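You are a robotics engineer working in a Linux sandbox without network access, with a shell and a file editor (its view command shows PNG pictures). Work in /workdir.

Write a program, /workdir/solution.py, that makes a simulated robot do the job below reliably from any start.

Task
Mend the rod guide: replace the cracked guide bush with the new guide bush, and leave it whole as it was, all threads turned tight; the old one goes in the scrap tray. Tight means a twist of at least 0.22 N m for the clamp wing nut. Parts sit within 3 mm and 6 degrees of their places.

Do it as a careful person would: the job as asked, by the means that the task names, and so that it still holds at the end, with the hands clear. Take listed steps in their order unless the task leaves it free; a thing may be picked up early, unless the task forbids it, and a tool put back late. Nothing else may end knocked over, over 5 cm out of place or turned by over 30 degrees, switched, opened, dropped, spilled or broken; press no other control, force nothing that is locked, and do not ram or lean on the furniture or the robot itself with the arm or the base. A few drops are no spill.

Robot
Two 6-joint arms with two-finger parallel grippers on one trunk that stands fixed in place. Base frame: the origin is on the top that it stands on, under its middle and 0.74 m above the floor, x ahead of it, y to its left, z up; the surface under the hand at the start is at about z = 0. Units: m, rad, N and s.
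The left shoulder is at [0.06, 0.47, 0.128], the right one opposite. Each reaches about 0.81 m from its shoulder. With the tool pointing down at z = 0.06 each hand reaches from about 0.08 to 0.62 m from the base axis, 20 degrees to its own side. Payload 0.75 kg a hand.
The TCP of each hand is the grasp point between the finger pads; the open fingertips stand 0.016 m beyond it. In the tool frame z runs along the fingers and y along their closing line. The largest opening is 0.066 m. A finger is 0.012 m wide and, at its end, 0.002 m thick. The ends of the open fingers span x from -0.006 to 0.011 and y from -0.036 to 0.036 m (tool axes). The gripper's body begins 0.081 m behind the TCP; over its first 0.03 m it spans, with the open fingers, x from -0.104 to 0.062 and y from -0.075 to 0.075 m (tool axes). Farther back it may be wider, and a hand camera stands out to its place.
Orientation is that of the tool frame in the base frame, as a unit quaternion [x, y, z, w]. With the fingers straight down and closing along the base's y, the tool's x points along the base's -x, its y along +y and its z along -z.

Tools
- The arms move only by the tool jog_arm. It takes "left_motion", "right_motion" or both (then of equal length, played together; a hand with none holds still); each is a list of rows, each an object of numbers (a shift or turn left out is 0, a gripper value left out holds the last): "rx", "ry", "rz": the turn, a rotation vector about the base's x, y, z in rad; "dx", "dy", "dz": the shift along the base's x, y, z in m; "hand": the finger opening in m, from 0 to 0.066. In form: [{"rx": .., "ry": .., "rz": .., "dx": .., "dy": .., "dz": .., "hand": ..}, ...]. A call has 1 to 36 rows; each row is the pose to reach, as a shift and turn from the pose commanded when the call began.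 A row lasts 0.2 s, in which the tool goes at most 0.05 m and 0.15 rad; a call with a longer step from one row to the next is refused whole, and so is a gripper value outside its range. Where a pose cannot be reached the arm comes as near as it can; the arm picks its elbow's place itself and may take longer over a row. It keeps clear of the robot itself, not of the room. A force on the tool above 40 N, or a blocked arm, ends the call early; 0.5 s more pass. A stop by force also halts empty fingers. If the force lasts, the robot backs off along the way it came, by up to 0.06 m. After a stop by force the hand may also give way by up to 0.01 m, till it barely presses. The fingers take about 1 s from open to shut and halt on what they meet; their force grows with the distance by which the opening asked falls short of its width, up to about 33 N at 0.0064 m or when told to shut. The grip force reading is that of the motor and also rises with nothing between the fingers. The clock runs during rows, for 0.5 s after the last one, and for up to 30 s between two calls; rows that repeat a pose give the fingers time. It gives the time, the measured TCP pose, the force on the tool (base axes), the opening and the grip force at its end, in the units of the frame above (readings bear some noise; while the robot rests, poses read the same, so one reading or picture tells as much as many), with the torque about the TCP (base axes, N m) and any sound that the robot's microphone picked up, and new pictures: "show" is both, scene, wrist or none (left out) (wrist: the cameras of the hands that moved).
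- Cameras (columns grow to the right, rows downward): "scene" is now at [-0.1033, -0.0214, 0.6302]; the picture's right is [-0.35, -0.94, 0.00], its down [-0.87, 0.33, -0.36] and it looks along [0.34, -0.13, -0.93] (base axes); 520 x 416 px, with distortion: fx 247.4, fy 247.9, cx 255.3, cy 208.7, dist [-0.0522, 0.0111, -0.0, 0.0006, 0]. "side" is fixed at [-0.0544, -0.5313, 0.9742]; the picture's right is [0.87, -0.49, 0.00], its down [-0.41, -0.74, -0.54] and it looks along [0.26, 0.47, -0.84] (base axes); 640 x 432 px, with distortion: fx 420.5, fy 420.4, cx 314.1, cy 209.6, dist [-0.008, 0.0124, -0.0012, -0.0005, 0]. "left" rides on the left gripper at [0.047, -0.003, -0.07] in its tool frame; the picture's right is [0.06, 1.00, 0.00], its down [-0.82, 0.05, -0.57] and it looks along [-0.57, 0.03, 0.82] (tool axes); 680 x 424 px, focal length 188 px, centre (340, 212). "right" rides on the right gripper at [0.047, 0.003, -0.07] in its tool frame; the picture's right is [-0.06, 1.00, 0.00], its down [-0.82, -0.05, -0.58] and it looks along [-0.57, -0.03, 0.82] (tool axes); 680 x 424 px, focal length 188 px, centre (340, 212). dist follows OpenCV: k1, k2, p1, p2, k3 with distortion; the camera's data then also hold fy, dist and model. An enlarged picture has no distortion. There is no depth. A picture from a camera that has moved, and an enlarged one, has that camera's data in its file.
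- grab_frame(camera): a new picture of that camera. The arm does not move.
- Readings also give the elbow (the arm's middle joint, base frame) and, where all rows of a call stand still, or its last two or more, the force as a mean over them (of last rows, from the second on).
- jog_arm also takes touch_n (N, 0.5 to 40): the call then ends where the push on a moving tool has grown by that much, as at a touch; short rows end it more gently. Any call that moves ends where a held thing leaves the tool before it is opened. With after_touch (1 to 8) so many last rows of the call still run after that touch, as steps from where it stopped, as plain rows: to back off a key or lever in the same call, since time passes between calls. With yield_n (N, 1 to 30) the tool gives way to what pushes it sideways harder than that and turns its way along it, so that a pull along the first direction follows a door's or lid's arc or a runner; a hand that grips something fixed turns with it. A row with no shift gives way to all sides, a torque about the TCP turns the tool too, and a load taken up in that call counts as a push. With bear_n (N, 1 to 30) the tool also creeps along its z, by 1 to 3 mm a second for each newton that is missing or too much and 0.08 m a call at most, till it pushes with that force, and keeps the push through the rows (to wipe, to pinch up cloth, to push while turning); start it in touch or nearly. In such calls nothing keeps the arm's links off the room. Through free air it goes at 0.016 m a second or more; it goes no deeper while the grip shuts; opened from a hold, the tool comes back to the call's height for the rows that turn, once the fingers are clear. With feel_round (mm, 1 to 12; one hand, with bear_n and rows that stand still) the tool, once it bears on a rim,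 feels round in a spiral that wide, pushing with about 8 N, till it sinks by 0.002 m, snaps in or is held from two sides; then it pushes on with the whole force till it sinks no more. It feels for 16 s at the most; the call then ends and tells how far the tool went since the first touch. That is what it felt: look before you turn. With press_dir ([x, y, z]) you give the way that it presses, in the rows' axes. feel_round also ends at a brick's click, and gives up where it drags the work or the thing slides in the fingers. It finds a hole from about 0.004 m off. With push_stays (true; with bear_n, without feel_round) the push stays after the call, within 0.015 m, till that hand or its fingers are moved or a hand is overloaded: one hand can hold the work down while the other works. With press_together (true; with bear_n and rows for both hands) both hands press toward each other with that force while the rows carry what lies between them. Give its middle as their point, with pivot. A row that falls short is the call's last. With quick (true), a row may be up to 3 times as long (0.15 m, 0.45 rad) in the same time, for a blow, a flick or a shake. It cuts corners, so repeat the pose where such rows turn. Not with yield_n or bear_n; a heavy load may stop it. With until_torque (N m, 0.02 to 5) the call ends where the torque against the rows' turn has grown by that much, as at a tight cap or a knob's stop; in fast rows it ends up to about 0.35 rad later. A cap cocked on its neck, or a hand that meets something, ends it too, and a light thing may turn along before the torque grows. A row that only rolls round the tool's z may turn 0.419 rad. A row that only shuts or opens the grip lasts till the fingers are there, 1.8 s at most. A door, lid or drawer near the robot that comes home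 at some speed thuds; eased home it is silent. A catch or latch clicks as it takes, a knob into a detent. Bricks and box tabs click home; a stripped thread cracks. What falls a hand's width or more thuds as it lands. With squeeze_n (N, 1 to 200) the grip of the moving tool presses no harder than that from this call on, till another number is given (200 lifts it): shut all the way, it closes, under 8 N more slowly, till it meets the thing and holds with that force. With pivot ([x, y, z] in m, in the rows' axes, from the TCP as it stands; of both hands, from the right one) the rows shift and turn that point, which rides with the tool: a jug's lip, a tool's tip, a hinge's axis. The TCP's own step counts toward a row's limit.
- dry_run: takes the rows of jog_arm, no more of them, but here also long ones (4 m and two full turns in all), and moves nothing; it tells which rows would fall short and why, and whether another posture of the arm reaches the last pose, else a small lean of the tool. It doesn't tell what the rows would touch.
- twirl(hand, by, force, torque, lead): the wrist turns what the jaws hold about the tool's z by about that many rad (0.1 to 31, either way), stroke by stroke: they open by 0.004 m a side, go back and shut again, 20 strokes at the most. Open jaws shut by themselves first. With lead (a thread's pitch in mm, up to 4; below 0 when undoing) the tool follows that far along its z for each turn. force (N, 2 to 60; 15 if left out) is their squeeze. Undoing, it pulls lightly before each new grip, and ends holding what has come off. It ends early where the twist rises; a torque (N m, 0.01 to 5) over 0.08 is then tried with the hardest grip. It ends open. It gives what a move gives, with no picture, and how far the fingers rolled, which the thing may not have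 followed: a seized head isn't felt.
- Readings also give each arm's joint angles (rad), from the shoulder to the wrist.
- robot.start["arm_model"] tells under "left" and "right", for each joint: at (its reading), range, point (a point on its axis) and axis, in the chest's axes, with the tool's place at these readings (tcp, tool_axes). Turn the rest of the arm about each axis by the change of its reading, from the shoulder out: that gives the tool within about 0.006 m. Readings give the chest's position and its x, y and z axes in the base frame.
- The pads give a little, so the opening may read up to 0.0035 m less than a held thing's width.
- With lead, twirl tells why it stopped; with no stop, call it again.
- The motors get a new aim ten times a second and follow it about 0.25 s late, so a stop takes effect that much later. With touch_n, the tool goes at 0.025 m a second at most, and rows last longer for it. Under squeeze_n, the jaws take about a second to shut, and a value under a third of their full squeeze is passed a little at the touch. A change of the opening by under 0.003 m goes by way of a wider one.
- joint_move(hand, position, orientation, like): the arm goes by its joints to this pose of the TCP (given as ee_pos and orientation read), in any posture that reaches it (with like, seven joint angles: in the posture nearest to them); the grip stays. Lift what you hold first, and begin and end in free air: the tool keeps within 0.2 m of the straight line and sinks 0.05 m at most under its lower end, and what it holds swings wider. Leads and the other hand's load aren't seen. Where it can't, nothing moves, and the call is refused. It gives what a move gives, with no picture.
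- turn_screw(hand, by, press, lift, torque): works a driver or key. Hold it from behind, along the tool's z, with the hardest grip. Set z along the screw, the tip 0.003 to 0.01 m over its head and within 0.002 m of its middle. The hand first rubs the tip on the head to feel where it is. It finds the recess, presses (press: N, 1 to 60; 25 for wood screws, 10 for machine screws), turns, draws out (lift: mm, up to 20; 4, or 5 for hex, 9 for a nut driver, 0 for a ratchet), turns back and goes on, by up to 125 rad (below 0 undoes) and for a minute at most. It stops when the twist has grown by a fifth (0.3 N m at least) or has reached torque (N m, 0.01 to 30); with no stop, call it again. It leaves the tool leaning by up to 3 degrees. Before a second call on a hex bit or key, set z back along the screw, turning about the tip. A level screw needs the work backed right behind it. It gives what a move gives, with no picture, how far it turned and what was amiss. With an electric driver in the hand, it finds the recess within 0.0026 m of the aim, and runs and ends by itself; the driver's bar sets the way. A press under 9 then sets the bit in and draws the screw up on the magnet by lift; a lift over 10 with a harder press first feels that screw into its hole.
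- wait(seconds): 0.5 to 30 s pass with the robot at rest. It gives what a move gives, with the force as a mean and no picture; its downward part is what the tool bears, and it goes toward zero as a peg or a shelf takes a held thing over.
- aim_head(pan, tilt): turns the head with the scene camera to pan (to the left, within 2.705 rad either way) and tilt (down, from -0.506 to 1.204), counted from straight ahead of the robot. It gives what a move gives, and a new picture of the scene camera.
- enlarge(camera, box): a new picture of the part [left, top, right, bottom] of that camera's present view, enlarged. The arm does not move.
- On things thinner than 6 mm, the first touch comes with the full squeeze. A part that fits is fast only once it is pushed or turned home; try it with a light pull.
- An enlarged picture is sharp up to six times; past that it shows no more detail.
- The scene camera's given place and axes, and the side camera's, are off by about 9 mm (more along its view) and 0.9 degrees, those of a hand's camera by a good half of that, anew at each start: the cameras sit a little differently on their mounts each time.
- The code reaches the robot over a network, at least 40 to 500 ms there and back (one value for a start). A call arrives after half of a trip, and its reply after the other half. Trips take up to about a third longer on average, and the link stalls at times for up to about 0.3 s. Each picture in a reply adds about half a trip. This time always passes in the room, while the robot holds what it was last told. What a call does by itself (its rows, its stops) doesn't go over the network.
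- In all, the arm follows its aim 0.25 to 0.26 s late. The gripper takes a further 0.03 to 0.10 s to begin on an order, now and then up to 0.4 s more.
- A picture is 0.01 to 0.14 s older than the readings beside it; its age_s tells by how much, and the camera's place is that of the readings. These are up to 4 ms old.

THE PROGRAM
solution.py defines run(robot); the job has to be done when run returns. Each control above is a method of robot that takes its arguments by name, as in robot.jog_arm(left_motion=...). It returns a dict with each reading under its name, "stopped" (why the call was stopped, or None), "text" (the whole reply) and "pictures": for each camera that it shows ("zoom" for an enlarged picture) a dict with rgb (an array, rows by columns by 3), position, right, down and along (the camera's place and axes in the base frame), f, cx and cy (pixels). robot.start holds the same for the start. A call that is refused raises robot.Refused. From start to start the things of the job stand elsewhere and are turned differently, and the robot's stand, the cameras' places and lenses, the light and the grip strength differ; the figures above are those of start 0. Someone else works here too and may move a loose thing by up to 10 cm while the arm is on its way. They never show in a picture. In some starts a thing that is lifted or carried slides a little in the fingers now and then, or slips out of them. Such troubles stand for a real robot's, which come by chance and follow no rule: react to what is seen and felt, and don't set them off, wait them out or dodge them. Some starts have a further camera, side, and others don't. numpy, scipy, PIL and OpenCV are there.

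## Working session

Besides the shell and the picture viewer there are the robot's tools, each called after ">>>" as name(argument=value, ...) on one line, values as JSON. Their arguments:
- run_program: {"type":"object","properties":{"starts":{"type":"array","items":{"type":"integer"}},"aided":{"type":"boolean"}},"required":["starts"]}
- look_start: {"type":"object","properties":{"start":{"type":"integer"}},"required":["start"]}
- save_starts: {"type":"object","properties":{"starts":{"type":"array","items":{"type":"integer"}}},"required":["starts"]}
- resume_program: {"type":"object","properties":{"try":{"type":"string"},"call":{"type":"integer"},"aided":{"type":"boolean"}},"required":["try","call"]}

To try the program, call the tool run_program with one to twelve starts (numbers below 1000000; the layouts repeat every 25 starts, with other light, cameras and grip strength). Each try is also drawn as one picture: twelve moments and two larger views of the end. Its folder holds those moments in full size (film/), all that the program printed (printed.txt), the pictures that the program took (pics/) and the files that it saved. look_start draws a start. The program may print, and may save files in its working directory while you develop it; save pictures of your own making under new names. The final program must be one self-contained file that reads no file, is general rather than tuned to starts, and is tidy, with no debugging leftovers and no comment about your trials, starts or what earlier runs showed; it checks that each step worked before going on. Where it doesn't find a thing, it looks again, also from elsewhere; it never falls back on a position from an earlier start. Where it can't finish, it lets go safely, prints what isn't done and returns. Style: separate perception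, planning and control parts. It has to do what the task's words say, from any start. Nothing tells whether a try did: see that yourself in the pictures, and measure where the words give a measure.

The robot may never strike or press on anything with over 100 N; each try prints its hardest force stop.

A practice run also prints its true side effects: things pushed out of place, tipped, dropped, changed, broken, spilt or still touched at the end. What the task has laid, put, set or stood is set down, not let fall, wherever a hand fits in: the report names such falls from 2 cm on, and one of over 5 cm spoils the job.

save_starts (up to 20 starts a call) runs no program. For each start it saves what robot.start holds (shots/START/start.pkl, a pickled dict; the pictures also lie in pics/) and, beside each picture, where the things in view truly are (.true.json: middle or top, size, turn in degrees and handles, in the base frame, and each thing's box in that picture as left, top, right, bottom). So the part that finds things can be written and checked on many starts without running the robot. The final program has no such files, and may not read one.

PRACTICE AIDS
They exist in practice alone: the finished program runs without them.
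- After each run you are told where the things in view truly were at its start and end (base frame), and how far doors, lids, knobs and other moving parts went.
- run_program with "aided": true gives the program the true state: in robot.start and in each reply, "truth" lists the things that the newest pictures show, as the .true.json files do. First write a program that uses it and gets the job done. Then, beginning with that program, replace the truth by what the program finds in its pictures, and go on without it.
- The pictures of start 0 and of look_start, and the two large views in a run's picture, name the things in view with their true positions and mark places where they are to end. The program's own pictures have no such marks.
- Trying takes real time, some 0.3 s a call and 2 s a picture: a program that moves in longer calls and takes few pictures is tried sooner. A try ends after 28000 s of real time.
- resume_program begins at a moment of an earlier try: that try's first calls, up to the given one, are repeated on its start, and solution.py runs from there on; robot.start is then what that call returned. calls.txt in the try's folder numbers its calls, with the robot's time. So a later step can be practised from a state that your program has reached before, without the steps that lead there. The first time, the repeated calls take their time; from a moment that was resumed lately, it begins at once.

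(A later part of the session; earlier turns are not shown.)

View /workdir/tmp/m.png

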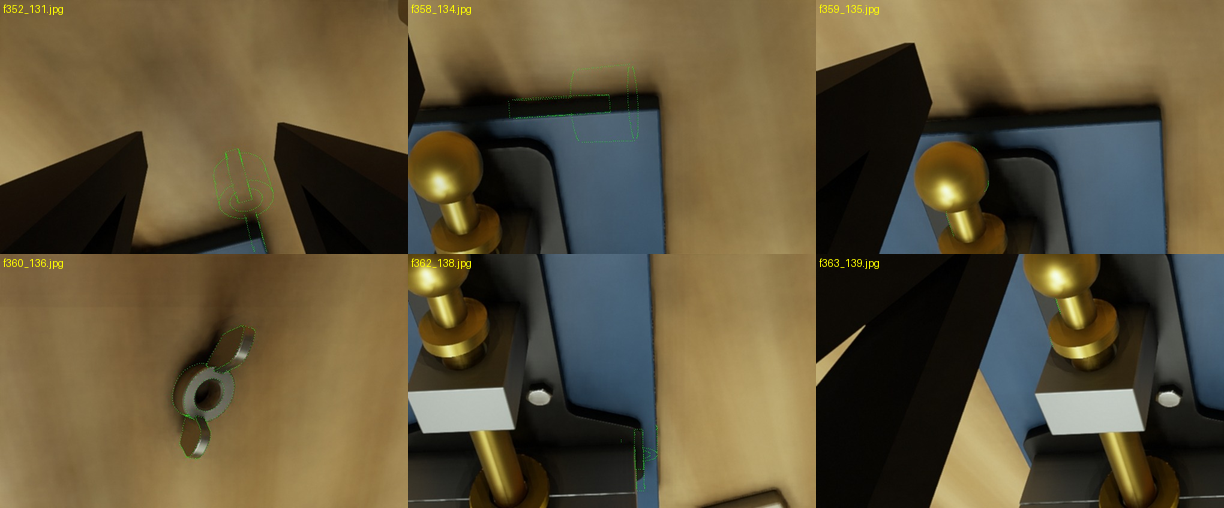

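```bash
cd /workdir && ls && ls src tmp | head -100 && wc -l src/*.py
```

```text
ana.py
ana2.py
ana3.py
ana4.py
ana5.py
ana6.py
ana7.py
ana8.py
ana9.py
build.py
bundle.py
calib_finger.py
calib_model.py
chk.py
col.py
dev1.py
dev2.py
dev_common.py
drops.py
ds.py
ed.py
errmodel.py
fake.py
gauge.py
hist.py
lib.py
logview.py
mont.py
nutfit.py
pics
rec.sh
rect.py
replay.py
runs
shots
solution.py
src
start0
tl.sh
tmp
tsurvey.py
src:
a_geom.py
b_shapes.py
c_models.py
d_view.py
e_sight.py
f_bench.py
g_chain.py
h_estimate.py
i_plan.py
k_arm.py
l_hand.py
m_skills.py
n_job.py
z_main.py

tmp:
a.png
b.png
bundle.pkl
bushfit.py
e1.py
e2.py
e3.py
e4.py
fake
finger.pkl
he.pkl
m.png
o0.png
o1.png
o2.png
o3.png
o5.png
o7.png
p0.png
p11.png
p31.png
p34.png
p5.png
p6.png
p8.png
p9.png
r0.png
r1.png
r10.png
r11.png
r13.png
r2.png
r3.png
r4.png
r5.png
r6.png
r7.png
r8.png
r9.png
s.png
s1.py
src_016
src_017
src_019
src_ctx2
t.py
t2.py
tray.py
   80 src/a_geom.py
  167 src/b_shapes.py
  138 src/c_models.py
  211 src/d_view.py
  115 src/e_sight.py
  147 src/f_bench.py
   56 src/g_chain.py
   68 src/h_estimate.py
  162 src/i_plan.py
  140 src/k_arm.py
  170 src/l_hand.py
  344 src/m_skills.py
  172 src/n_job.py
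   13 src/z_main.py
 1983 total
```

```bash
cd /workdir && cat src/a_geom.py src/b_shapes.py src/c_models.py
```

```text
from collections import deque

import cv2
import numpy as np
from scipy.spatial.transform import Rotation

MM = 0.001
DEG = np.pi / 180
X, Y, Z = np.eye(3)


# ----------------------------------------------------------------------------
# Geometry: poses are 4 x 4 matrices
# ----------------------------------------------------------------------------

def pose(position=(0, 0, 0), rotation=None):
    T = np.eye(4)
    T[:3, 3] = position
    if rotation is not None:
        T[:3, :3] = rotation
    return T


def turn(vector):
    return Rotation.from_rotvec(np.asarray(vector, float)).as_matrix()


def turn_vector(rotation):
    return Rotation.from_matrix(rotation[:3, :3]).as_rotvec()


def flat_pose(x, y, z=0.0, yaw=0.0):
    return pose((x, y, z), turn(Z * yaw))


def raised(T, height):
    return pose(Z * height) @ T


def inv(T):
    R = T[:3, :3].T
    return pose(-R @ T[:3, 3], R)


def apply(T, points):
    return np.asarray(points, float) @ T[:3, :3].T + T[:3, 3]


def nudge(step):
    """Small motion (shift, turn) as a pose."""
    return pose(step[:3], turn(step[3:]))


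def difference(A, B):
    """The motion (shift, turn) in the axes of A that leads from A to B."""
    D = inv(A) @ B
    return np.r_[D[:3, 3], turn_vector(D)]


def unit(v):
    v = np.asarray(v, float)
    return v / np.maximum(np.linalg.norm(v, axis=-1, keepdims=True), 1e-12)


def norm(v):
    return float(np.linalg.norm(v))


def wrap(angle, period=2 * np.pi):
    return (angle + period / 2) % period - period / 2


def heading(vector):
    return float(np.arctan2(vector[1], vector[0]))


def pointing_down(yaw):
    """Tool axes with the fingers straight down and the tool's x at this heading."""
    c, s = np.cos(yaw), np.sin(yaw)
    return np.array([[c, s, 0], [s, -c, 0], [0, 0, -1.0]])

# ----------------------------------------------------------------------------
# Shapes: each gives its edges as seen from an eye, and tells what it hides
# ----------------------------------------------------------------------------

SKIN = 0.35 * MM


def line_points(a, b, step):
    a, b = np.asarray(a, float), np.asarray(b, float)
    n = max(1, int(round(norm(b - a) / step)))
    t = (np.arange(n) + 0.5)[:, None] / n
    return a + t * (b - a), np.tile(unit(b - a), (n, 1))


def ring_points(centre, axis, radius, step):
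    u = unit(np.cross(axis, X if abs(axis[0]) < 0.9 else Y))
    v = np.cross(axis, u)
    n = max(10, int(2 * np.pi * radius / step))
    a = (np.arange(n) + 0.5)[:, None] * 2 * np.pi / n
    return centre + radius * (np.cos(a) * u + np.sin(a) * v), np.cos(a) * v - np.sin(a) * u


def joined(pieces):
    pieces = list(pieces)
    if not pieces:
        return np.zeros((0, 3)), np.zeros((0, 3))
    return np.vstack([p for p, _ in pieces]), np.vstack([t for _, t in pieces])


class Lines:
    """Free edges that hide nothing."""

    def __init__(self, segments):
        self.segments = [(np.asarray(a, float), np.asarray(b, float)) for a, b in segments]

    def edges(self, eye, step):
        return joined(line_points(a, b, step) for a, b in self.segments)

    def hides(self, eye, points):
        return np.zeros(len(points), bool)


class Prism(Lines):
    """A convex outline, drawn out along a vector. A rounded one shows only the ribs on its silhouette."""

    def __init__(self, outline, along, rounded=False, drawn=True):
        low = np.asarray(outline, float)
        along = np.asarray(along, float)
        high = low + along
        following = np.roll(low, -1, axis=0)
        super().__init__(list(zip(low, following)) + list(zip(high, following + along)))
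        self.ribs, self.rounded, self.drawn = list(zip(low, high)), rounded, drawn
        normals = np.vstack([unit(np.cross(following - low, along)), unit(along), unit(along)])
        anchors = np.vstack([low, low[0], high[0]])
        middle = low.mean(0) + along / 2
        self.normals = normals * np.sign(((anchors - middle) * normals).sum(1))[:, None]
        self.offsets = (self.normals * anchors).sum(1) - SKIN

    def edges(self, eye, step):
        facing = (self.normals @ eye > self.offsets)[:-2]
        ribs = [rib for k, rib in enumerate(self.ribs) if facing[k] != facing[k - 1] or not self.rounded]
        return joined(line_points(a, b, step) for a, b in (self.segments + ribs) * self.drawn)

    def hides(self, eye, points):
        slope = (points - eye) @ self.normals.T
        slope = np.where(np.abs(slope) < 1e-12, 1e-12, slope)
        t = (self.offsets - self.normals @ eye) / slope
        enter = np.where(slope < 0, t, 0).max(1)
        leave = np.where(slope > 0, t, 1).min(1)
        return np.maximum(enter, 0) < np.minimum(leave, 1)


def box(x, y, z, drawn=True):
    corners = [(x[0], y[0], z[0]), (x[1], y[0], z[0]), (x[1], y[1], z[0]), (x[0], y[1], z[0])]
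    return Prism(corners, (0, 0, z[1] - z[0]), drawn=drawn)


class Cylinder:
    """A cylinder from a to b, whose radius may shrink by taper on the way."""

    def __init__(self, a, b, radius, rims=(True, True), taper=0.0):
        self.a, self.b = np.asarray(a, float), np.asarray(b, float)
        self.radii, self.radius, self.rims = (radius, radius - taper), radius - taper, rims
        self.axis, self.length = unit(self.b - self.a), norm(self.b - self.a)

    def edges(self, eye, step):
        pieces = [ring_points(c, self.axis, r, step)
                  for c, r, shown in zip((self.a, self.b), self.radii, self.rims) if shown]
        out = eye - self.a - self.axis * ((eye - self.a) @ self.axis)
        if norm(out) > 1.5 * self.radius:
            c = self.radius / norm(out)
            for side in (-1, 1):
                n = c * unit(out) + side * np.sqrt(1 - c * c) * np.cross(self.axis, unit(out))
                pieces.append(line_points(self.a + self.radii[0] * n, self.b + self.radii[1] * n, step))
        return joined(pieces)

    def hides(self, eye, points):
        o, d = eye - self.a, points - eye
        oa, da = o @ self.axis, d @ self.axis
        op, dp = o - oa * self.axis, d - da[:, None] * self.axis
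        A, B = (dp * dp).sum(1) + 1e-15, dp @ op
        root = B * B - A * (op @ op - (self.radius - SKIN) ** 2)
        half = np.sqrt(np.maximum(root, 0))
        da = np.where(np.abs(da) < 1e-12, 1e-12, da)
        t0, t1 = (SKIN - oa) / da, (self.length - SKIN - oa) / da
        enter = np.maximum(np.maximum((-B - half) / A, np.minimum(t0, t1)), 0)
        leave = np.minimum(np.minimum((-B + half) / A, np.maximum(t0, t1)), 1)
        return (root > 0) & (enter < leave)


class Ring(Lines):
    """A circular edge that hides nothing."""

    def __init__(self, centre, axis, radius):
        self.centre, self.axis, self.radius = np.asarray(centre, float), axis, radius

    def edges(self, eye, step):
        return ring_points(self.centre, self.axis, self.radius, step)


class Ball:
    def __init__(self, centre, radius):
        self.centre, self.radius = np.asarray(centre, float), radius

    def edges(self, eye, step):
        c = min(self.radius / norm(eye - self.centre), 0.99)
        axis = unit(eye - self.centre)
        return ring_points(self.centre + axis * c * self.radius, axis, self.radius * np.sqrt(1 - c * c), step)

    def hides(self, eye, points):
        d = points - eye
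        t = np.clip(d @ (self.centre - eye) / (d * d).sum(1), 0, 1)
        return np.linalg.norm(eye + t[:, None] * d - self.centre, axis=1) < self.radius - SKIN


class Body:
    """Shapes that move as one."""

    def __init__(self, *shapes):
        self.shapes = shapes

    def edges(self, eye, step):
        return joined(s.edges(eye, step) for s in self.shapes)

    def hides(self, eye, points):
        hidden = np.zeros(len(points), bool)
        for s in self.shapes:
            hidden |= s.hides(eye, points)
        return hidden


class Placed:
    """A body at a pose, itself usable as a shape."""

    def __init__(self, body, T, drawn=True):
        self.body, self.T, self.back, self.drawn = body, T, inv(T), drawn

    def edges(self, eye, step):
        if not self.drawn:
            return joined([])
        points, tangents = self.body.edges(apply(self.back, eye), step)
        return apply(self.T, points), tangents @ self.T[:3, :3].T

    def hides(self, eye, points):
        return self.body.hides(apply(self.back, eye), apply(self.back, points))



# ----------------------------------------------------------------------------
# Models. The guide's frame: origin under the plate's middle, x along the rod to its knob
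# ----------------------------------------------------------------------------

def mm(*values):
    return np.array(values, float) * MM


PLATE_TOP = 12 * MM
ROD_HEIGHT = 42 * MM
CLAMP_TOP = 59 * MM
STUD_TOP = 77.5 * MM
TRAY_FLOOR = 4 * MM
SADDLE = mm(-40, 0, 42)
STUDS = (mm(-40, -42, 0), mm(-40, 42, 0))
HUB_RADIUS = 8.85 * MM
HUB_HEIGHT = 12.8 * MM
BUSH_LENGTH = 35 * MM
BUSH_RADIUS = 17 * MM
KNOB = mm(103, 0, 0)
KNOB_RADIUS = 11 * MM


def base_model():
    rim = [((6, 26), (82, 26)), ((-54, 58), (-24, 58))]
    shapes = [
        box(mm(-100, 100), mm(-65, 65), mm(0, 12)),
        Lines([(mm(a[0], s * a[1], 18), mm(b[0], s * b[1], 18)) for a, b in rim for s in (-1, 1)]),
        Lines([(mm(92.3, -15, 18), mm(92.3, 15, 18)), (mm(-63, -45, 18), mm(-63, 45, 18))]),
        box(mm(42.6, 64.3), mm(-16, 16), mm(18, 57.7)),
        box(mm(-52, -28), mm(-54, 54), mm(18, 28), drawn=False),
    ]
    for s in (-1, 1):
        corners = [mm(-52, s * 14, 42), mm(-52, s * 54, 42), mm(-28, s * 54, 42), mm(-28, s * 14, 42)]
        shapes += [
            box(mm(-52, -28), np.sort(mm(s * 14, s * 54)), mm(18, 42), drawn=False),
            Lines(list(zip(corners, corners[1:])) + [(c, c - mm(0, 0, 24)) for c in corners[1:3]]),
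            Cylinder(mm(-40, s * 42, 42), mm(-40, s * 42, STUD_TOP / MM), 4 * MM, rims=(False, True)),
        ]
    return Body(*shapes)


def nut_model():
    """Origin in the middle of the underside, wings along x."""
    wing = [(8.4, 4.1), (17.8, 9), (20.15, 20), (19.4, 22.4), (16.8, 24), (12.6, 24.2), (10.35, 22.5), (7.2, 12.8)]
    wings = [Prism([mm(s * x, -1.9, z) for x, z in wing], mm(0, 3.8, 0), rounded=True) for s in (-1, 1)]
    hub = Cylinder(np.zeros(3), Z * HUB_HEIGHT, HUB_RADIUS, taper=0.3 * MM)
    return Body(hub, Ring(Z * HUB_HEIGHT, Z, 5.15 * MM), *wings)


def clamp_model():
    """Origin in the middle of the underside, long side along y."""
    arch = [(-13.5 * np.cos(a), 13.5 * np.sin(a)) for a in np.linspace(0, np.pi, 7)]
    underside = [(-54, 0), *arch, (54, 0)]
    outline = [*underside, (54, 17), (-54, 17), (-54, 0)]
    edges = [(mm(x, *a), mm(x, *b)) for x in (-12, 12) for a, b in zip(outline, outline[1:])]
    edges += [(mm(-12, s * y, z), mm(12, s * y, z)) for s in (-1, 1) for y, z in ((13.5, 0), (54, 0), (54, 17))]
    slices = [Prism([mm(-12, *p) for p in (a, b, (b[0], 17), (a[0], 17))], mm(24, 0, 0), drawn=False)
              for a, b in zip(underside, underside[1:])]
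    holes = [Ring(mm(0, y, z), Z, 5 * MM) for y in (-42, 42) for z in (0, 17)]
    return Body(Lines(edges), *slices, *holes)


def bush_model():
    """Origin in the middle, bore along x."""
    flanges = [Cylinder(mm(s * 12.9, 0, 0), X * s * BUSH_LENGTH / 2, BUSH_RADIUS) for s in (-1, 1)]
    return Body(Cylinder(mm(-12.9, 0, 0), mm(12.9, 0, 0), 13 * MM, rims=(False, False)), *flanges)


def rod_model():
    """Origin on the rod's axis, over the plate's middle when the rod is at its place."""
    return Body(
        Cylinder(mm(-77, 0, 0), mm(72.5, 0, 0), 7 * MM, rims=(False, False)),
        Cylinder(mm(72.5, 0, 0), mm(77.7, 0, 0), 11 * MM),
        Cylinder(mm(77.7, 0, 0), mm(94, 0, 0), 5 * MM, rims=(False, False)),
        Ball(KNOB, KNOB_RADIUS))


def tray_model():
    """Origin in the middle of the underside."""
    edges = [(mm(r, -r, z), mm(r, r, z)) for r, z in ((65.5, 0), (65.5, 29.5), (61.5, TRAY_FLOOR / MM))]
    wall = Body(box(mm(61.5, 65.5), mm(-65.5, 65.5), mm(0, 29.5), drawn=False), Lines(edges))
    return Body(*[Placed(wall, flat_pose(0, 0, 0, k * np.pi / 2)) for k in range(4)])


class Kind:
    """A sort of thing: its shape, how it looks, and the quarter turns by which it may have tumbled."""

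    def __init__(self, body, middle, radius, tumbles=(), colour=None, period=np.pi, round_about_x=False):
        self.body, self.middle, self.radius = body, middle, radius
        self.tumbles, self.colour, self.period, self.round_about_x = tumbles, colour, period, round_about_x
        self.points = body.edges(np.ones(3), 3 * MM)[0]

    def resting(self, rotation):
        """The pose at which the thing, so turned, touches the table with its middle over the origin."""
        x, y, _ = rotation @ self.middle
        return pose((-x, -y, -(self.points @ rotation[2]).min()), rotation)


BASE = Kind(base_model(), mm(0, 0, 12), 0.11, colour="blue", period=2 * np.pi)
TRAY = Kind(tray_model(), mm(0, 0, 15), 0.08, colour="red", period=np.pi / 2)
ROD = Kind(rod_model(), mm(60, 0, 0), 0.06, round_about_x=True)
BUSH = Kind(bush_model(), mm(0, 0, 0), 0.022, [0 * Y, Y], "yellow", round_about_x=True)
OLD_BUSH = Kind(bush_model(), mm(0, 0, 0), 0.022, BUSH.tumbles, round_about_x=True)
CLAMP = Kind(clamp_model(), mm(0, 0, 8.5), 0.056, [0 * Y, Y, 2 * Y])
NUT = Kind(nut_model(), mm(0, 0, 12), 0.022, [0 * X, X, X])

FINGER_END = 16 * MM
FULL_OPENING = 66 * MM


def finger_edges(opening):
    """The straight edges of both fingers that the hand's camera sees, in the tool's frame."""
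    segments = []
    for s in (-1, 1):
        corners = mm((-1.05, -0.1, 16), (8.75, 0, 16.1), (-21.3, 5.65, -40), (8.75, 1.6, 16.1), (14.8, 15.1, -14))
        near, far, root, back, ridge = (corners + Y * opening / 2) * (1, s, 1)
        for a, b, first, last in ((near, far, 0.12, 0.88), (near, root, 0.03, 0.9), (back, ridge, 0.05, 0.9)):
            segments.append((a + first * (b - a), a + last * (b - a)))
    return Body(Lines(segments))


def finger_skin(opening):
    """Points all over the fingers' outsides."""
    sections = ((16, -1, 9, 2), (6, -5, 11, 6), (-4, -8, 13, 11), (-14, -12, 15, 15), (-26, -16, 19, 34), (-38, -21, 23, 46))
    return np.array([mm(x, 0, z) + s * Y * (opening / 2 + y * MM) for z, left, right, thick in sections
                     for x in np.linspace(left, right, 3) for y in np.linspace(0, thick, 3) for s in (-1, 1)])


def finger_hulls(opening):
    """Points whose convex hulls cover the fingers."""
    tip = mm((-1.4, 0, 16), (8.4, 0, 16), (8.4, 1.6, 16), (14.3, 15.1, -14), (14.3, 3, -14),
             (-27, 7, -54), (-27, 34, -54), (20, 34, -54), (20, 7, -54))
    root = mm((14.3, 15.1, -14), (14.3, 3, -14), (19, 34, -22), (23, 48, -38), (24, 52, -58), (24, 7, -58),
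              (-27, 7, -58), (-27, 52, -58))
    return [(part + Y * opening / 2) * (1, s, 1) for part in (tip, root) for s in (-1, 1)]
```

```bash
cd /workdir && cat src/d_view.py src/e_sight.py src/f_bench.py
```

```text
# ----------------------------------------------------------------------------
# Perception: pictures, and fitting a body's edges to them
# ----------------------------------------------------------------------------

class View:
    """One picture, free of distortion, with its camera's pose."""

    def __init__(self, picture):
        rgb = np.ascontiguousarray(picture["rgb"])
        self.f, self.centre = float(picture["f"]), np.array([picture["cx"], picture["cy"]]) - 0.5
        if picture.get("dist") is not None:
            cx, cy = self.centre
            given = np.array([[self.f, 0, cx], [0, picture.get("fy", self.f), cy], [0, 0, 1]])
            wanted = np.array([[self.f, 0, cx], [0, self.f, cy], [0, 0, 1]])
            rgb = cv2.undistort(rgb, given, np.asarray(picture["dist"], float), None, wanted)
        axes = np.column_stack([picture["right"], picture["down"], picture["along"]])
        self.camera = pose(picture["position"], Rotation.from_matrix(axes).as_matrix())
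        self.rgb = rgb
        self.size = np.array(rgb.shape[1::-1])
        self.smooth = cv2.GaussianBlur(rgb.astype(np.float32), (0, 0), 0.6)
        self.blocked = np.zeros(rgb.shape[:2], np.uint8)
        self._slopes = {}

    def project(self, points):
        points = np.asarray(points, float)
        return points[..., :2] / np.maximum(points[..., 2:], 1e-4) * self.f + self.centre

    def rays(self, pixels):
        flat = (np.asarray(pixels, float) - self.centre) / self.f
        return np.concatenate([flat, np.ones(flat.shape[:-1] + (1,))], axis=-1)

    def pixels(self, points):
        """Where points of the room show."""
        return self.project(apply(inv(self.camera), points))

    def on_level(self, pixel, height):
        """Where a pixel's ray meets a level plane."""
        ray = self.camera[:3, :3] @ self.rays(pixel)
        return self.camera[:3, 3] + ray * (height - self.camera[2, 3]) / min(ray[2], -1e-6)

    def scale(self, point):
        """Pixels per metre at a point of the room."""
        return self.f / max(apply(inv(self.camera), point)[2], 0.02)

    def frame(self, camera, point, radius):
        """The box to enlarge so that a ball round this point fills it, with the camera at that pose."""
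        point = apply(inv(camera), point)
        half = self.size / 2 * np.clip(2 * radius * self.f / max(point[2], 0.02) / self.size[1], 0.2, 1)
        middle = np.clip(self.project(point), half, self.size - half)
        return [int(round(v)) for v in (*(middle - half), *(middle + half))]

    def sample(self, image, pixels):
        pixels = np.asarray(pixels, np.float32)
        return cv2.remap(image, pixels[..., 0], pixels[..., 1], cv2.INTER_LINEAR,
                         borderMode=cv2.BORDER_REPLICATE)

    def free(self, pixels, margin=3):
        inside = ((pixels >= margin) & (pixels < self.size - 1 - margin)).all(-1)
        at = np.clip(np.round(pixels), 0, self.size - 1).astype(int)
        return inside & (self.blocked[at[..., 1], at[..., 0]] == 0)

    def edge_maps(self, blur):
        """For eight directions of the edge's normal, how near each pixel is to such an edge."""
        if blur not in self._slopes:
            image = cv2.GaussianBlur(self.smooth, (0, 0), 0.8)
            gx, gy = cv2.Sobel(image, -1, 1, 0) / 8, cv2.Sobel(image, -1, 0, 1) / 8
            xx, yy, xy = (gx * gx).sum(2), (gy * gy).sum(2), (gx * gy).sum(2)
            direction = 0.5 * np.arctan2(2 * xy, xx - yy)
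            strength = np.sqrt(xx + yy) / (6 + 0.06 * image.mean(2))
            strength = np.clip(2 * strength - 0.5, 0, 1) * (self.blocked == 0)
            disc = cv2.getStructuringElement(cv2.MORPH_ELLIPSE, (2 * (blur // 2) + 1,) * 2)
            maps = []
            for k in range(8):
                near = np.exp(-(wrap(direction - k * np.pi / 8, np.pi) / 0.33) ** 2)
                spread = cv2.dilate((strength * near).astype(np.float32), disc)
                maps.append(cv2.GaussianBlur(spread, (0, 0), 0.4 * blur + 0.3))
            self._slopes[blur] = np.array(maps)
        return self._slopes[blur]


class Outline:
    """The edge points of a body that a view shows, with the body at pose T in the camera's axes."""

    def __init__(self, view, body, T, others=(), spacing=4.0):
        eye = inv(T)[:3, 3]
        step = max(spacing * norm(eye) / view.f, 0.5 * MM)
        points, tangents = body.edges(eye, step)
        keep = (apply(T, points)[:, 2] > 0.015) & view.free(view.project(apply(T, points)))
        points, tangents = points[keep], tangents[keep]
        keep = np.abs((unit(points - eye) * tangents).sum(1)) < 0.93
        for shape in (body, *others):
            keep &= ~shape.hides(eye, points)
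        self.view, self.points, self.tangents = view, points[keep], tangents[keep]

    def keep(self, chosen):
        self.points, self.tangents = self.points[chosen], self.tangents[chosen]

    def at(self, T):
        """Pixels of the points and the edges' normals there."""
        pixels = self.view.project(apply(T, self.points))
        along = unit(self.view.project(apply(T, self.points + 1e-4 * self.tangents)) - pixels)
        return pixels, np.column_stack([-along[:, 1], along[:, 0]])

    def best_shift(self, T, reach, stride, blur):
        """The shift in pixels under which the outline finds most evidence, and that evidence."""
        pixels, normals = self.at(T)
        bins = np.round(np.arctan2(normals[:, 1], normals[:, 0]) * 8 / np.pi).astype(int) % 8
        steps = np.arange(-(reach // stride), reach // stride + 1) * stride
        at = np.round(pixels).astype(int)
        columns = np.clip(at[:, 0, None, None] + steps[None, None, :], 0, self.view.size[0] - 1)
        rows = np.clip(at[:, 1, None, None] + steps[None, :, None], 0, self.view.size[1] - 1)
        evidence = self.view.edge_maps(blur)[bins[:, None, None], rows, columns].mean(0)
        row, column = np.unravel_index(evidence.argmax(), evidence.shape)
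        return np.array([steps[column], steps[row]], float), float(evidence.max())

    def search(self, T, reach):
        """Looks along each normal for an edge: its pixel, the normal and a weight (0 if none)."""
        view = self.view
        pixels, normals = self.at(T)
        offsets = np.arange(-reach - 1.5, reach + 1.6, 0.5)
        line = pixels[:, None] + offsets[None, :, None] * normals[:, None]
        along = np.column_stack([normals[:, 1], -normals[:, 0]])[:, None]
        profile = sum(view.sample(view.smooth, line + k * along) for k in (-1.5, 0, 1.5)) / 3
        slope = np.linalg.norm(profile[:, 2:] - profile[:, :-2], axis=2)
        left, middle, right = slope[:, :-2], slope[:, 1:-1], slope[:, 2:]
        strength = middle / (5 + 0.05 * profile[:, 2:-2].mean(2))
        peak = (middle > left) & (middle >= right) & (strength > 0.45) & view.free(line[:, 2:-2], 1)
        offsets = offsets[2:-2]
        merit = peak * np.minimum(strength, 2.5) * np.exp(-0.5 * (offsets / (0.7 * reach)) ** 2)
        rows, best = np.arange(len(pixels)), merit.argmax(1)
        a, b, c = left[rows, best], middle[rows, best], right[rows, best]
        found = offsets[best] + 0.25 * (a - c) / np.minimum(a - 2 * b + c, -1e-6) * peak[rows, best]
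        weight = peak[rows, best] * np.minimum(strength[rows, best] / 1.5, 1)
        return pixels + found[:, None] * normals, normals, weight

    def misfit(self, T, targets, normals):
        """Distances from the found edges in pixels, and their change with a small motion of the body."""
        q = apply(T, self.points)
        residual = ((self.view.project(q) - targets) * normals).sum(1)
        gradient = np.column_stack([normals, -(normals * q[:, :2]).sum(1) / q[:, 2]]) * self.view.f / q[:, 2:]
        gradient = gradient @ T[:3, :3]
        return residual, np.hstack([gradient, np.cross(self.points, gradient)])


class Fit:
    """Result of fitting: the body's pose, the share and count of edge points met, and how sure the pose is."""

    def __init__(self, T, share=0.0, count=0, information=None):
        self.T, self.share, self.count = T, share, count
        self.merit = share * count / (count + 8)
        self.information = np.zeros((6, 6)) if information is None else information


def spread_of(shift, height, tilt, yaw):
    """How far a pose may be off, from millimetres and degrees."""
    return np.r_[shift * MM, shift * MM, height * MM, tilt * DEG, tilt * DEG, yaw * DEG]


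def refine(view, body, start, spread, others, reaches=(8, 6, 4, 3, 2), spacing=3.0):
    """Fits the body's pose in the room to the picture's edges; others may hide it."""
    turned = np.kron(np.eye(2), start[:3, :3])
    stiffness = turned.T @ np.diag(1 / spread ** 2) @ turned
    T = prior = inv(view.camera) @ start
    coarseness = float(np.clip(0.25 * MM * view.scale(start[:3, 3]), 1, 2))
    for reach in np.array(reaches) * coarseness:
        outline = Outline(view, body, T, [Placed(others, inv(view.camera @ T))], spacing)
        if len(outline.points) < 12:
            return Fit(start)
        targets, normals, weight = outline.search(T, reach)
        for scale in (0.6 * reach, 0.4 * reach, 0.25 * reach):
            residual, jacobian = outline.misfit(T, targets, normals)
            w = weight / (1 + (residual / scale) ** 2) ** 2 / max(1.0, 0.5 * reach) ** 2
            information = jacobian.T @ (w[:, None] * jacobian)
            pull = jacobian.T @ (w * residual) + stiffness @ difference(prior, T)
            T = T @ nudge(-np.linalg.solve(information + stiffness, pull))
    met = (weight > 0) & (np.abs(outline.misfit(T, targets, normals)[0]) < coarseness)
    return Fit(view.camera @ T, float(met.mean()), int(met.sum()), information)


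def slid_home(view, body, middle, trials, reach):
    """Slides each trial pose level, by up to this reach, to where its outline suits best. The best come first."""
    scale, ranked = view.scale(apply(trials[0], middle)), []
    blur, pixels = int(np.clip(1.2 * MM * scale, 5, 11)), int(np.ceil(reach * scale))
    for trial in trials:
        centre, T = apply(trial, middle), inv(view.camera) @ trial
        outline = Outline(view, body, T, spacing=blur + 1)
        if len(outline.points) > 15:
            shift, evidence = outline.best_shift(T, pixels, max(blur // 2, 2 + pixels // 35), blur)
            slid = pose(view.on_level(view.pixels(centre) + shift, centre[2]) - centre) @ trial
            ranked.append((evidence * (1 - 1 / np.sqrt(len(outline.points))), slid))
    return [trial for _, trial in sorted(ranked, key=lambda pair: -pair[0])]


def best_fit(view, body, middle, trials, reach, spread, others, count=6):
    """Refines the trial poses that suit the picture best, and keeps the best outcome."""
    fits = [refine(view, body, trial, spread, others, (10, 7, 5, 4, 3, 2), 4.0)
            for trial in slid_home(view, body, middle, trials, reach)[:count]]
    return max(fits, key=lambda fit: fit.merit, default=Fit(trials[0]))


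def turned_about(T, point, vector):
    """Pose T turned about a point of its own, by a rotation vector in the room's axes."""
    centre, R = apply(T, point), turn(vector)
    return pose(centre - R @ centre, R) @ T


def scattered(T, middle, spread, count):
    """Poses strewn round T in height and turn."""
    steps = np.random.default_rng(count).normal(size=(count, 4)) * spread[2:]
    return [pose(Z * step[0]) @ turned_about(T, middle, step[1:]) for step in steps]


def nominal_mount(side):
    """The hand camera's pose in the tool's frame, as drawn."""
    s = 1 if side == "right" else -1
    axes = np.array([(-0.0596 * s, 0.9982, 0), (-0.8167, -0.0487 * s, -0.5749), (-0.5739, -0.0344 * s, 0.8182)])
    return pose(mm(47.2, 2.8 * s, -69.8), Rotation.from_matrix(axes.T).as_matrix())


def find_mount(side, shots):
    """The hand camera's true pose in the tool's frame, from (view, opening) pairs; None if unsure."""
    drawn = inv(nominal_mount(side))
    view, opening = shots[0]
    candidates = []
    for depth in np.arange(-0.04, 0.041, 0.002):
        T = pose(Z * depth) @ drawn
        outline = Outline(view, finger_edges(opening), T, spacing=5)
        outline.keep(outline.points[:, 2] > -5 * MM)
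        if len(outline.points) > 8:
            shift, evidence = outline.best_shift(T, 45, 2, 3)
            candidates.append((evidence, pose(np.r_[shift * (0.09 + depth) / view.f, 0]) @ T))
    T = max(candidates, key=lambda c: c[0])[1]
    stiffness = np.diag(1 / np.r_[[0.03] * 3, [0.7 * DEG] * 3] ** 2)
    for reach in (10, 7, 5, 3, 2, 2):
        outlines = [Outline(v, finger_edges(w), T, spacing=5) for v, w in shots]
        found = [o.search(T, reach) for o in outlines]
        for scale in (0.6 * reach, 0.3 * reach):
            information, pull, met = stiffness.copy(), stiffness @ difference(drawn, T), []
            for outline, (targets, normals, weight) in zip(outlines, found):
                residual, jacobian = outline.misfit(T, targets, normals)
                w = weight / (1 + (residual / scale) ** 2) ** 2
                information += jacobian.T @ (w[:, None] * jacobian)
                pull += jacobian.T @ (w * residual)
                met += list((weight > 0) & (np.abs(residual) < 1.2))
            T = T @ nudge(-np.linalg.solve(information, pull))
    return inv(T) if np.mean(met) > 0.7 else None


def block_fingers(view, mount, opening):
    for hull in finger_hulls(opening):
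        points = apply(inv(mount), hull)
        points[:, 2] = np.maximum(points[:, 2], 4 * MM)
        cv2.fillConvexPoly(view.blocked, cv2.convexHull(view.project(points).astype(np.int32)), 1)
    view.blocked = cv2.dilate(view.blocked, np.ones((7, 7), np.uint8))


class Plan:
    """A picture laid flat on the table, to pick out colours and free room."""

    CELL = 3 * MM
    POINTS = np.stack(np.meshgrid(np.arange(-0.12, 0.63, CELL), np.arange(-0.51, 0.51, CELL), indexing="ij"), -1)

    def __init__(self, view, height=0.0):
        points = np.dstack([self.POINTS, np.full(self.POINTS.shape[:2], height)])
        pixels = view.pixels(points)
        self.eye, self.points = view.camera[:3, 3], points
        self.seen = view.free(pixels) & (apply(inv(view.camera), points)[..., 2] > 0.02)
        logs = np.log(view.sample(view.smooth, np.clip(pixels, -10, 5000)) + 8)
        self.light, self.red, self.blue = logs[..., 1], logs[..., 0] - logs[..., 1], logs[..., 2] - logs[..., 1]

    def coloured(self, colour):
        masks = {"blue": (self.red < -0.07) & (self.blue > 0.03),
                 "red": self.red > 0.38,
                 "yellow": (self.blue < -0.95) & (self.red < 0.42)}
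        return masks[colour] & self.seen

    def standing_out(self):
        """Where the colour differs from that all round."""
        tones = np.clip(np.dstack([self.light * 40, self.red * 160 + 128, self.blue * 80 + 128]), 0, 255).astype(np.uint8)
        contrast = np.linalg.norm(tones - cv2.medianBlur(tones, 25).astype(float), axis=2)
        return np.clip(contrast / 16 - 0.4, 0, 1) * self.seen

    def covered(self, body):
        """The cells that a body hides, and those next to them."""
        coarse = self.points[::2, ::2]
        hidden = body.hides(self.eye, coarse.reshape(-1, 3)).reshape(coarse.shape[:2])
        hidden = cv2.resize(hidden.astype(np.uint8), self.seen.shape[::-1], interpolation=cv2.INTER_NEAREST)
        return cv2.dilate(hidden, np.ones((5, 5), np.uint8)) > 0

    def bare(self):
        """Where the table's wood shows."""
        woody = self.seen & (self.red > 0.03) & (self.red < 0.35) & (self.blue < -0.2) & (self.blue > -0.7)
        if not woody.any():
            return woody
        red, blue = self.red - np.median(self.red[woody]), self.blue - np.median(self.blue[woody])
        wood = self.seen & (np.abs(red) < 0.13) & (blue > -0.3) & (blue < 0.15)
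        return cv2.medianBlur(wood.astype(np.uint8), 3) > 0

    def patches(self, mask, radius, count):
        """The middles of the patches of about this radius that stand out most from their surroundings."""
        mask = mask.astype(np.float32)
        inner, outer = (cv2.GaussianBlur(mask, (0, 0), k * radius / self.CELL) for k in (0.5, 1.2))
        merit, found = inner - outer, []
        while len(found) < count and merit.max() > 0.06:
            found.append(self.POINTS[np.unravel_index(merit.argmax(), merit.shape)])
            merit[np.linalg.norm(self.POINTS - found[-1], axis=2) < 1.5 * radius] = 0
        return found

    @classmethod
    def depth(cls, mask):
        """How far inside the mask each cell lies; below zero outside it."""
        inside, outside = (cv2.distanceTransform(m.astype(np.uint8), cv2.DIST_L2, 5) for m in (mask, ~mask))
        return np.clip(inside - outside, -1e3, 1e3) * cls.CELL

    @classmethod
    def read(cls, chart, points):
        cells = np.round((np.asarray(points)[..., :2] - cls.POINTS[0, 0]) / cls.CELL).astype(int)
        cells = np.clip(cells, 0, np.array(chart.shape) - 1)
        return chart[cells[..., 0], cells[..., 1]]

    @classmethod
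    def within(cls, T, low, high):
        """The cells under a rectangle in the frame T."""
        local = (cls.POINTS - T[:2, 3]) @ T[:2, :2]
        return ((local > low) & (local < high)).all(-1)


# ----------------------------------------------------------------------------
# Perception: what is known of the things
# ----------------------------------------------------------------------------

class Table:
    pose, up = np.eye(4), Z


class Part:
    """A thing whose pose T is kept in the frame of its holder: the table, the guide or a hand."""

    up = Z

    def __init__(self, name, kind, holder=None, T=None, seats=()):
        self.name, self.kind, self.holder, self.T, self.seats = name, kind, holder, T, seats
        self.as_built = self.lost = False
        self.grasp = None

    @property
    def pose(self):
        return self.holder.pose @ self.T

    @property
    def middle(self):
        return apply(self.pose, self.kind.middle)

    def put(self, holder, where=None):
        self.T = inv(holder.pose) @ (self.pose if where is None else where)
        self.holder, self.as_built, self.lost = holder, False, False
        x = self.T[:3, 0]
        if self.kind.round_about_x and abs(x[2]) < 0.9:
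            z = unit(holder.up - x * (x @ holder.up))
            self.T[:3, :3] = np.column_stack([x, np.cross(z, x), z])


class Bench:
    """The things of the job, and measuring them in pictures."""

    SURE, GOOD, FAIR = 0.8, 0.7, 0.58

    def __init__(self):
        self.guide = guide = Part("rod guide", BASE)
        self.tray = Part("scrap tray", TRAY)
        self.new_bush = Part("new bush", BUSH, seats=[SADDLE])
        self.rod = Part("rod", ROD, guide, pose(Z * ROD_HEIGHT))
        self.clamp = Part("clamp", CLAMP, guide, pose(SADDLE), [SADDLE])
        self.old_bush = Part("cracked bush", OLD_BUSH, guide, pose(SADDLE), [SADDLE])
        self.nuts = [Part("wing nut", NUT, guide, pose(stud + Z * CLAMP_TOP), [stud + Z * CLAMP_TOP]) for stud in STUDS]
        self.parts = [guide, self.tray, self.new_bush, self.rod, self.clamp, self.old_bush, *self.nuts]
        self.rod.as_built = self.clamp.as_built = self.old_bush.as_built = True

    def others(self, *left_out):
        """All that is known but the parts named, as one body in the room's frame."""
        known = [part for part in self.parts if self.guide.holder and part.holder and not part.lost]
        return Body(*[Placed(part.kind.body, part.pose) for part in known if part not in left_out])

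    def whole_guide(self):
        """The guide with the parts that have not been moved, and everything else."""
        built = [p for p in self.parts if p.as_built]
        return Body(BASE.body, *[Placed(p.kind.body, p.T) for p in built]), self.others(self.guide, *built)

    def over_guide(self, point, margin):
        return (np.abs(apply(inv(self.guide.pose), point)[:2]) < mm(100, 65) + margin).all()

    def sight(self, hand, view, insist):
        """Fits the guide in a hand's view, and so corrects both its pose and the hand's. Tells if it was found."""
        G, (body, others) = self.guide.pose, self.whole_guide()
        fit = refine(view, body, G, spread_of(4, 4, 1.2, 1.2), others, spacing=4.0)
        if insist and (fit.share < self.GOOD or hand.bearings.seen_at is None):
            trials = [pose(Z * z) @ G @ flat_pose(0, 0, 0, yaw * DEG)
                      for z in mm(-20, -10, 0, 10, 20) for yaw in range(-9, 10, 3)]
            wide = best_fit(view, body, BASE.middle, trials, 0.05, spread_of(10, 10, 3.5, 3.5), others)
            fit = max(fit, wide, key=lambda f: f.share)
        note("sight", round(fit.share, 2), fit.count, mmdeg(difference(G, fit.T)), pic=(view, body, fit, others))
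        if fit.share < (self.FAIR if insist else self.GOOD) or fit.count < 60:
            return False
        seen = hand.mount @ inv(view.camera) @ fit.T
        self.guide.T = hand.bearings.learn(hand.arm.joints, G, seen, fit.information)
        view.camera = hand.camera
        return True

    def measure(self, view, part, spread):
        """Fits a part near its known pose, and keeps the result if it is good."""
        kind, start, others = part.kind, part.pose, self.others(part)
        fit = refine(view, kind.body, start, spread, others)
        if fit.share < self.SURE:
            trials = [start] + scattered(start, kind.middle, 1.5 * spread, 80)
            wide = best_fit(view, kind.body, kind.middle, trials, 3 * spread[0], spread, others)
            fit = wide if wide.share > fit.share + 0.04 else fit
        note("measure", part.name, round(fit.share, 2), fit.count, mmdeg(difference(start, fit.T)), pic=(view, kind.body, fit, others), keep=(self, part, spread))
        if fit.share >= self.FAIR:
            part.put(part.holder, fit.T)
        return fit.share >= self.FAIR

    def search(self, view, part, near, closer):
        """The pose of a part anywhere in a view, or None. closer(point, radius) gives a closer view."""
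        kind, best = part.kind, Fit(None)
        plan = Plan(view, 0.015)
        mask = plan.coloured(kind.colour) if kind.colour else plan.standing_out()
        taken = plan.covered(self.others(part, self.guide, self.tray)) if kind.tumbles else plan.seen & False
        places = plan.patches(mask * ~taken, min(kind.radius, 1 if kind.colour else 0.02), 8 if kind.colour else 40)
        busy = plan.covered(self.others(*(p for p in self.parts if p not in (self.guide, self.tray) or p is part)))
        places.sort(key=lambda place: norm(place - near[:2]) + 0.15 * Plan.read(busy, place))
        for place in (np.r_[place, 0.015] for place in places[:10]):
            zoom = closer(place, 0.012 + 1.45 * kind.radius)
            fit = self.fit_tumbled(zoom, part, place) if kind.tumbles else self.fit_standing(zoom, part, place)
            note("search", part.name, round(fit.share, 2), fit.count, mmdeg(difference(np.eye(4), fit.T)), pic=(zoom, kind.body, fit, self.others(part)), keep=(self, part, place))
            best = max(best, fit, key=lambda f: f.merit * (f.count >= 60))
            if best.share >= self.SURE:
                break
        return best.T if best.share >= (self.GOOD if kind.tumbles else self.FAIR) else None

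    def fit_standing(self, view, part, place):
        """Fits a large thing that stands level on the table near a place, turned any way."""
        kind = part.kind
        body, others = self.whole_guide() if part is self.guide else (kind.body, self.others(part))
        trials = [flat_pose(*place[:2], 0, yaw) for yaw in np.arange(0, kind.period, 7.5 * DEG)]
        fit = best_fit(view, body, kind.middle, trials, 0.012 + 0.45 * kind.radius, spread_of(10, 6, 0.5, 5), others)
        fit.T = flat_pose(*fit.T[:2, 3], 0, heading(fit.T[:3, 0]))
        return fit

    def fit_tumbled(self, view, part, place):
        """Fits a small part that lies near a place in any way, on the table or on something."""
        kind, rng, trials = part.kind, np.random.default_rng(0), []
        pixel, highest = view.pixels(place), CLAMP_TOP if self.over_guide(place, 0.03) else PLATE_TOP
        for k in range(600):
            tumble = turn(kind.tumbles[k % len(kind.tumbles)] * np.pi / 2)
            rotation = turn(Z * rng.uniform(0, 2 * np.pi)) @ turn(rng.normal(0, 1 if k % 5 == 0 else 0.15, 3)) @ tumble
            rest = raised(kind.resting(rotation), highest * rng.uniform() ** 2)
            trials.append(pose(view.on_level(pixel, apply(rest, kind.middle)[2]) * (1, 1, 0)) @ rest)
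        spread, others = spread_of(6, 8, 10, 10), self.others(part)
        leaders = slid_home(view, kind.body, kind.middle, trials, 0.006 + 0.5 * kind.radius)[:8]
        trials = [T for leader in leaders for T in scattered(leader, kind.middle, 0.7 * spread, 16)] + leaders
        fit = best_fit(view, kind.body, kind.middle, trials or [rest], 0.004, spread, others, 10)
        twins = [turned_about(fit.T, kind.middle, fit.T[:3, axis] * angle)
                 for axis in range(3) for angle in (-np.pi / 2, np.pi / 2, np.pi)]
        return max(fit, best_fit(view, kind.body, kind.middle, twins, 0.004, spread, others, 4), key=lambda f: f.merit)

    def found(self, part, T):
        """Takes note of a part's pose after a search, and of whether it sits on its seat in the guide."""
        if part.holder and part.kind.period == np.pi and part.pose[:3, 0] @ T[:3, 0] < 0:
            T = T @ flat_pose(0, 0, 0, np.pi)
        at = apply(inv(self.guide.pose), T[:3, 3]) if part.seats else None
        seated = any(norm((at - seat)[:2]) < 4 * MM and at[2] > seat[2] - 6 * MM for seat in part.seats)
        part.put(self.guide if seated else Table, T)
```

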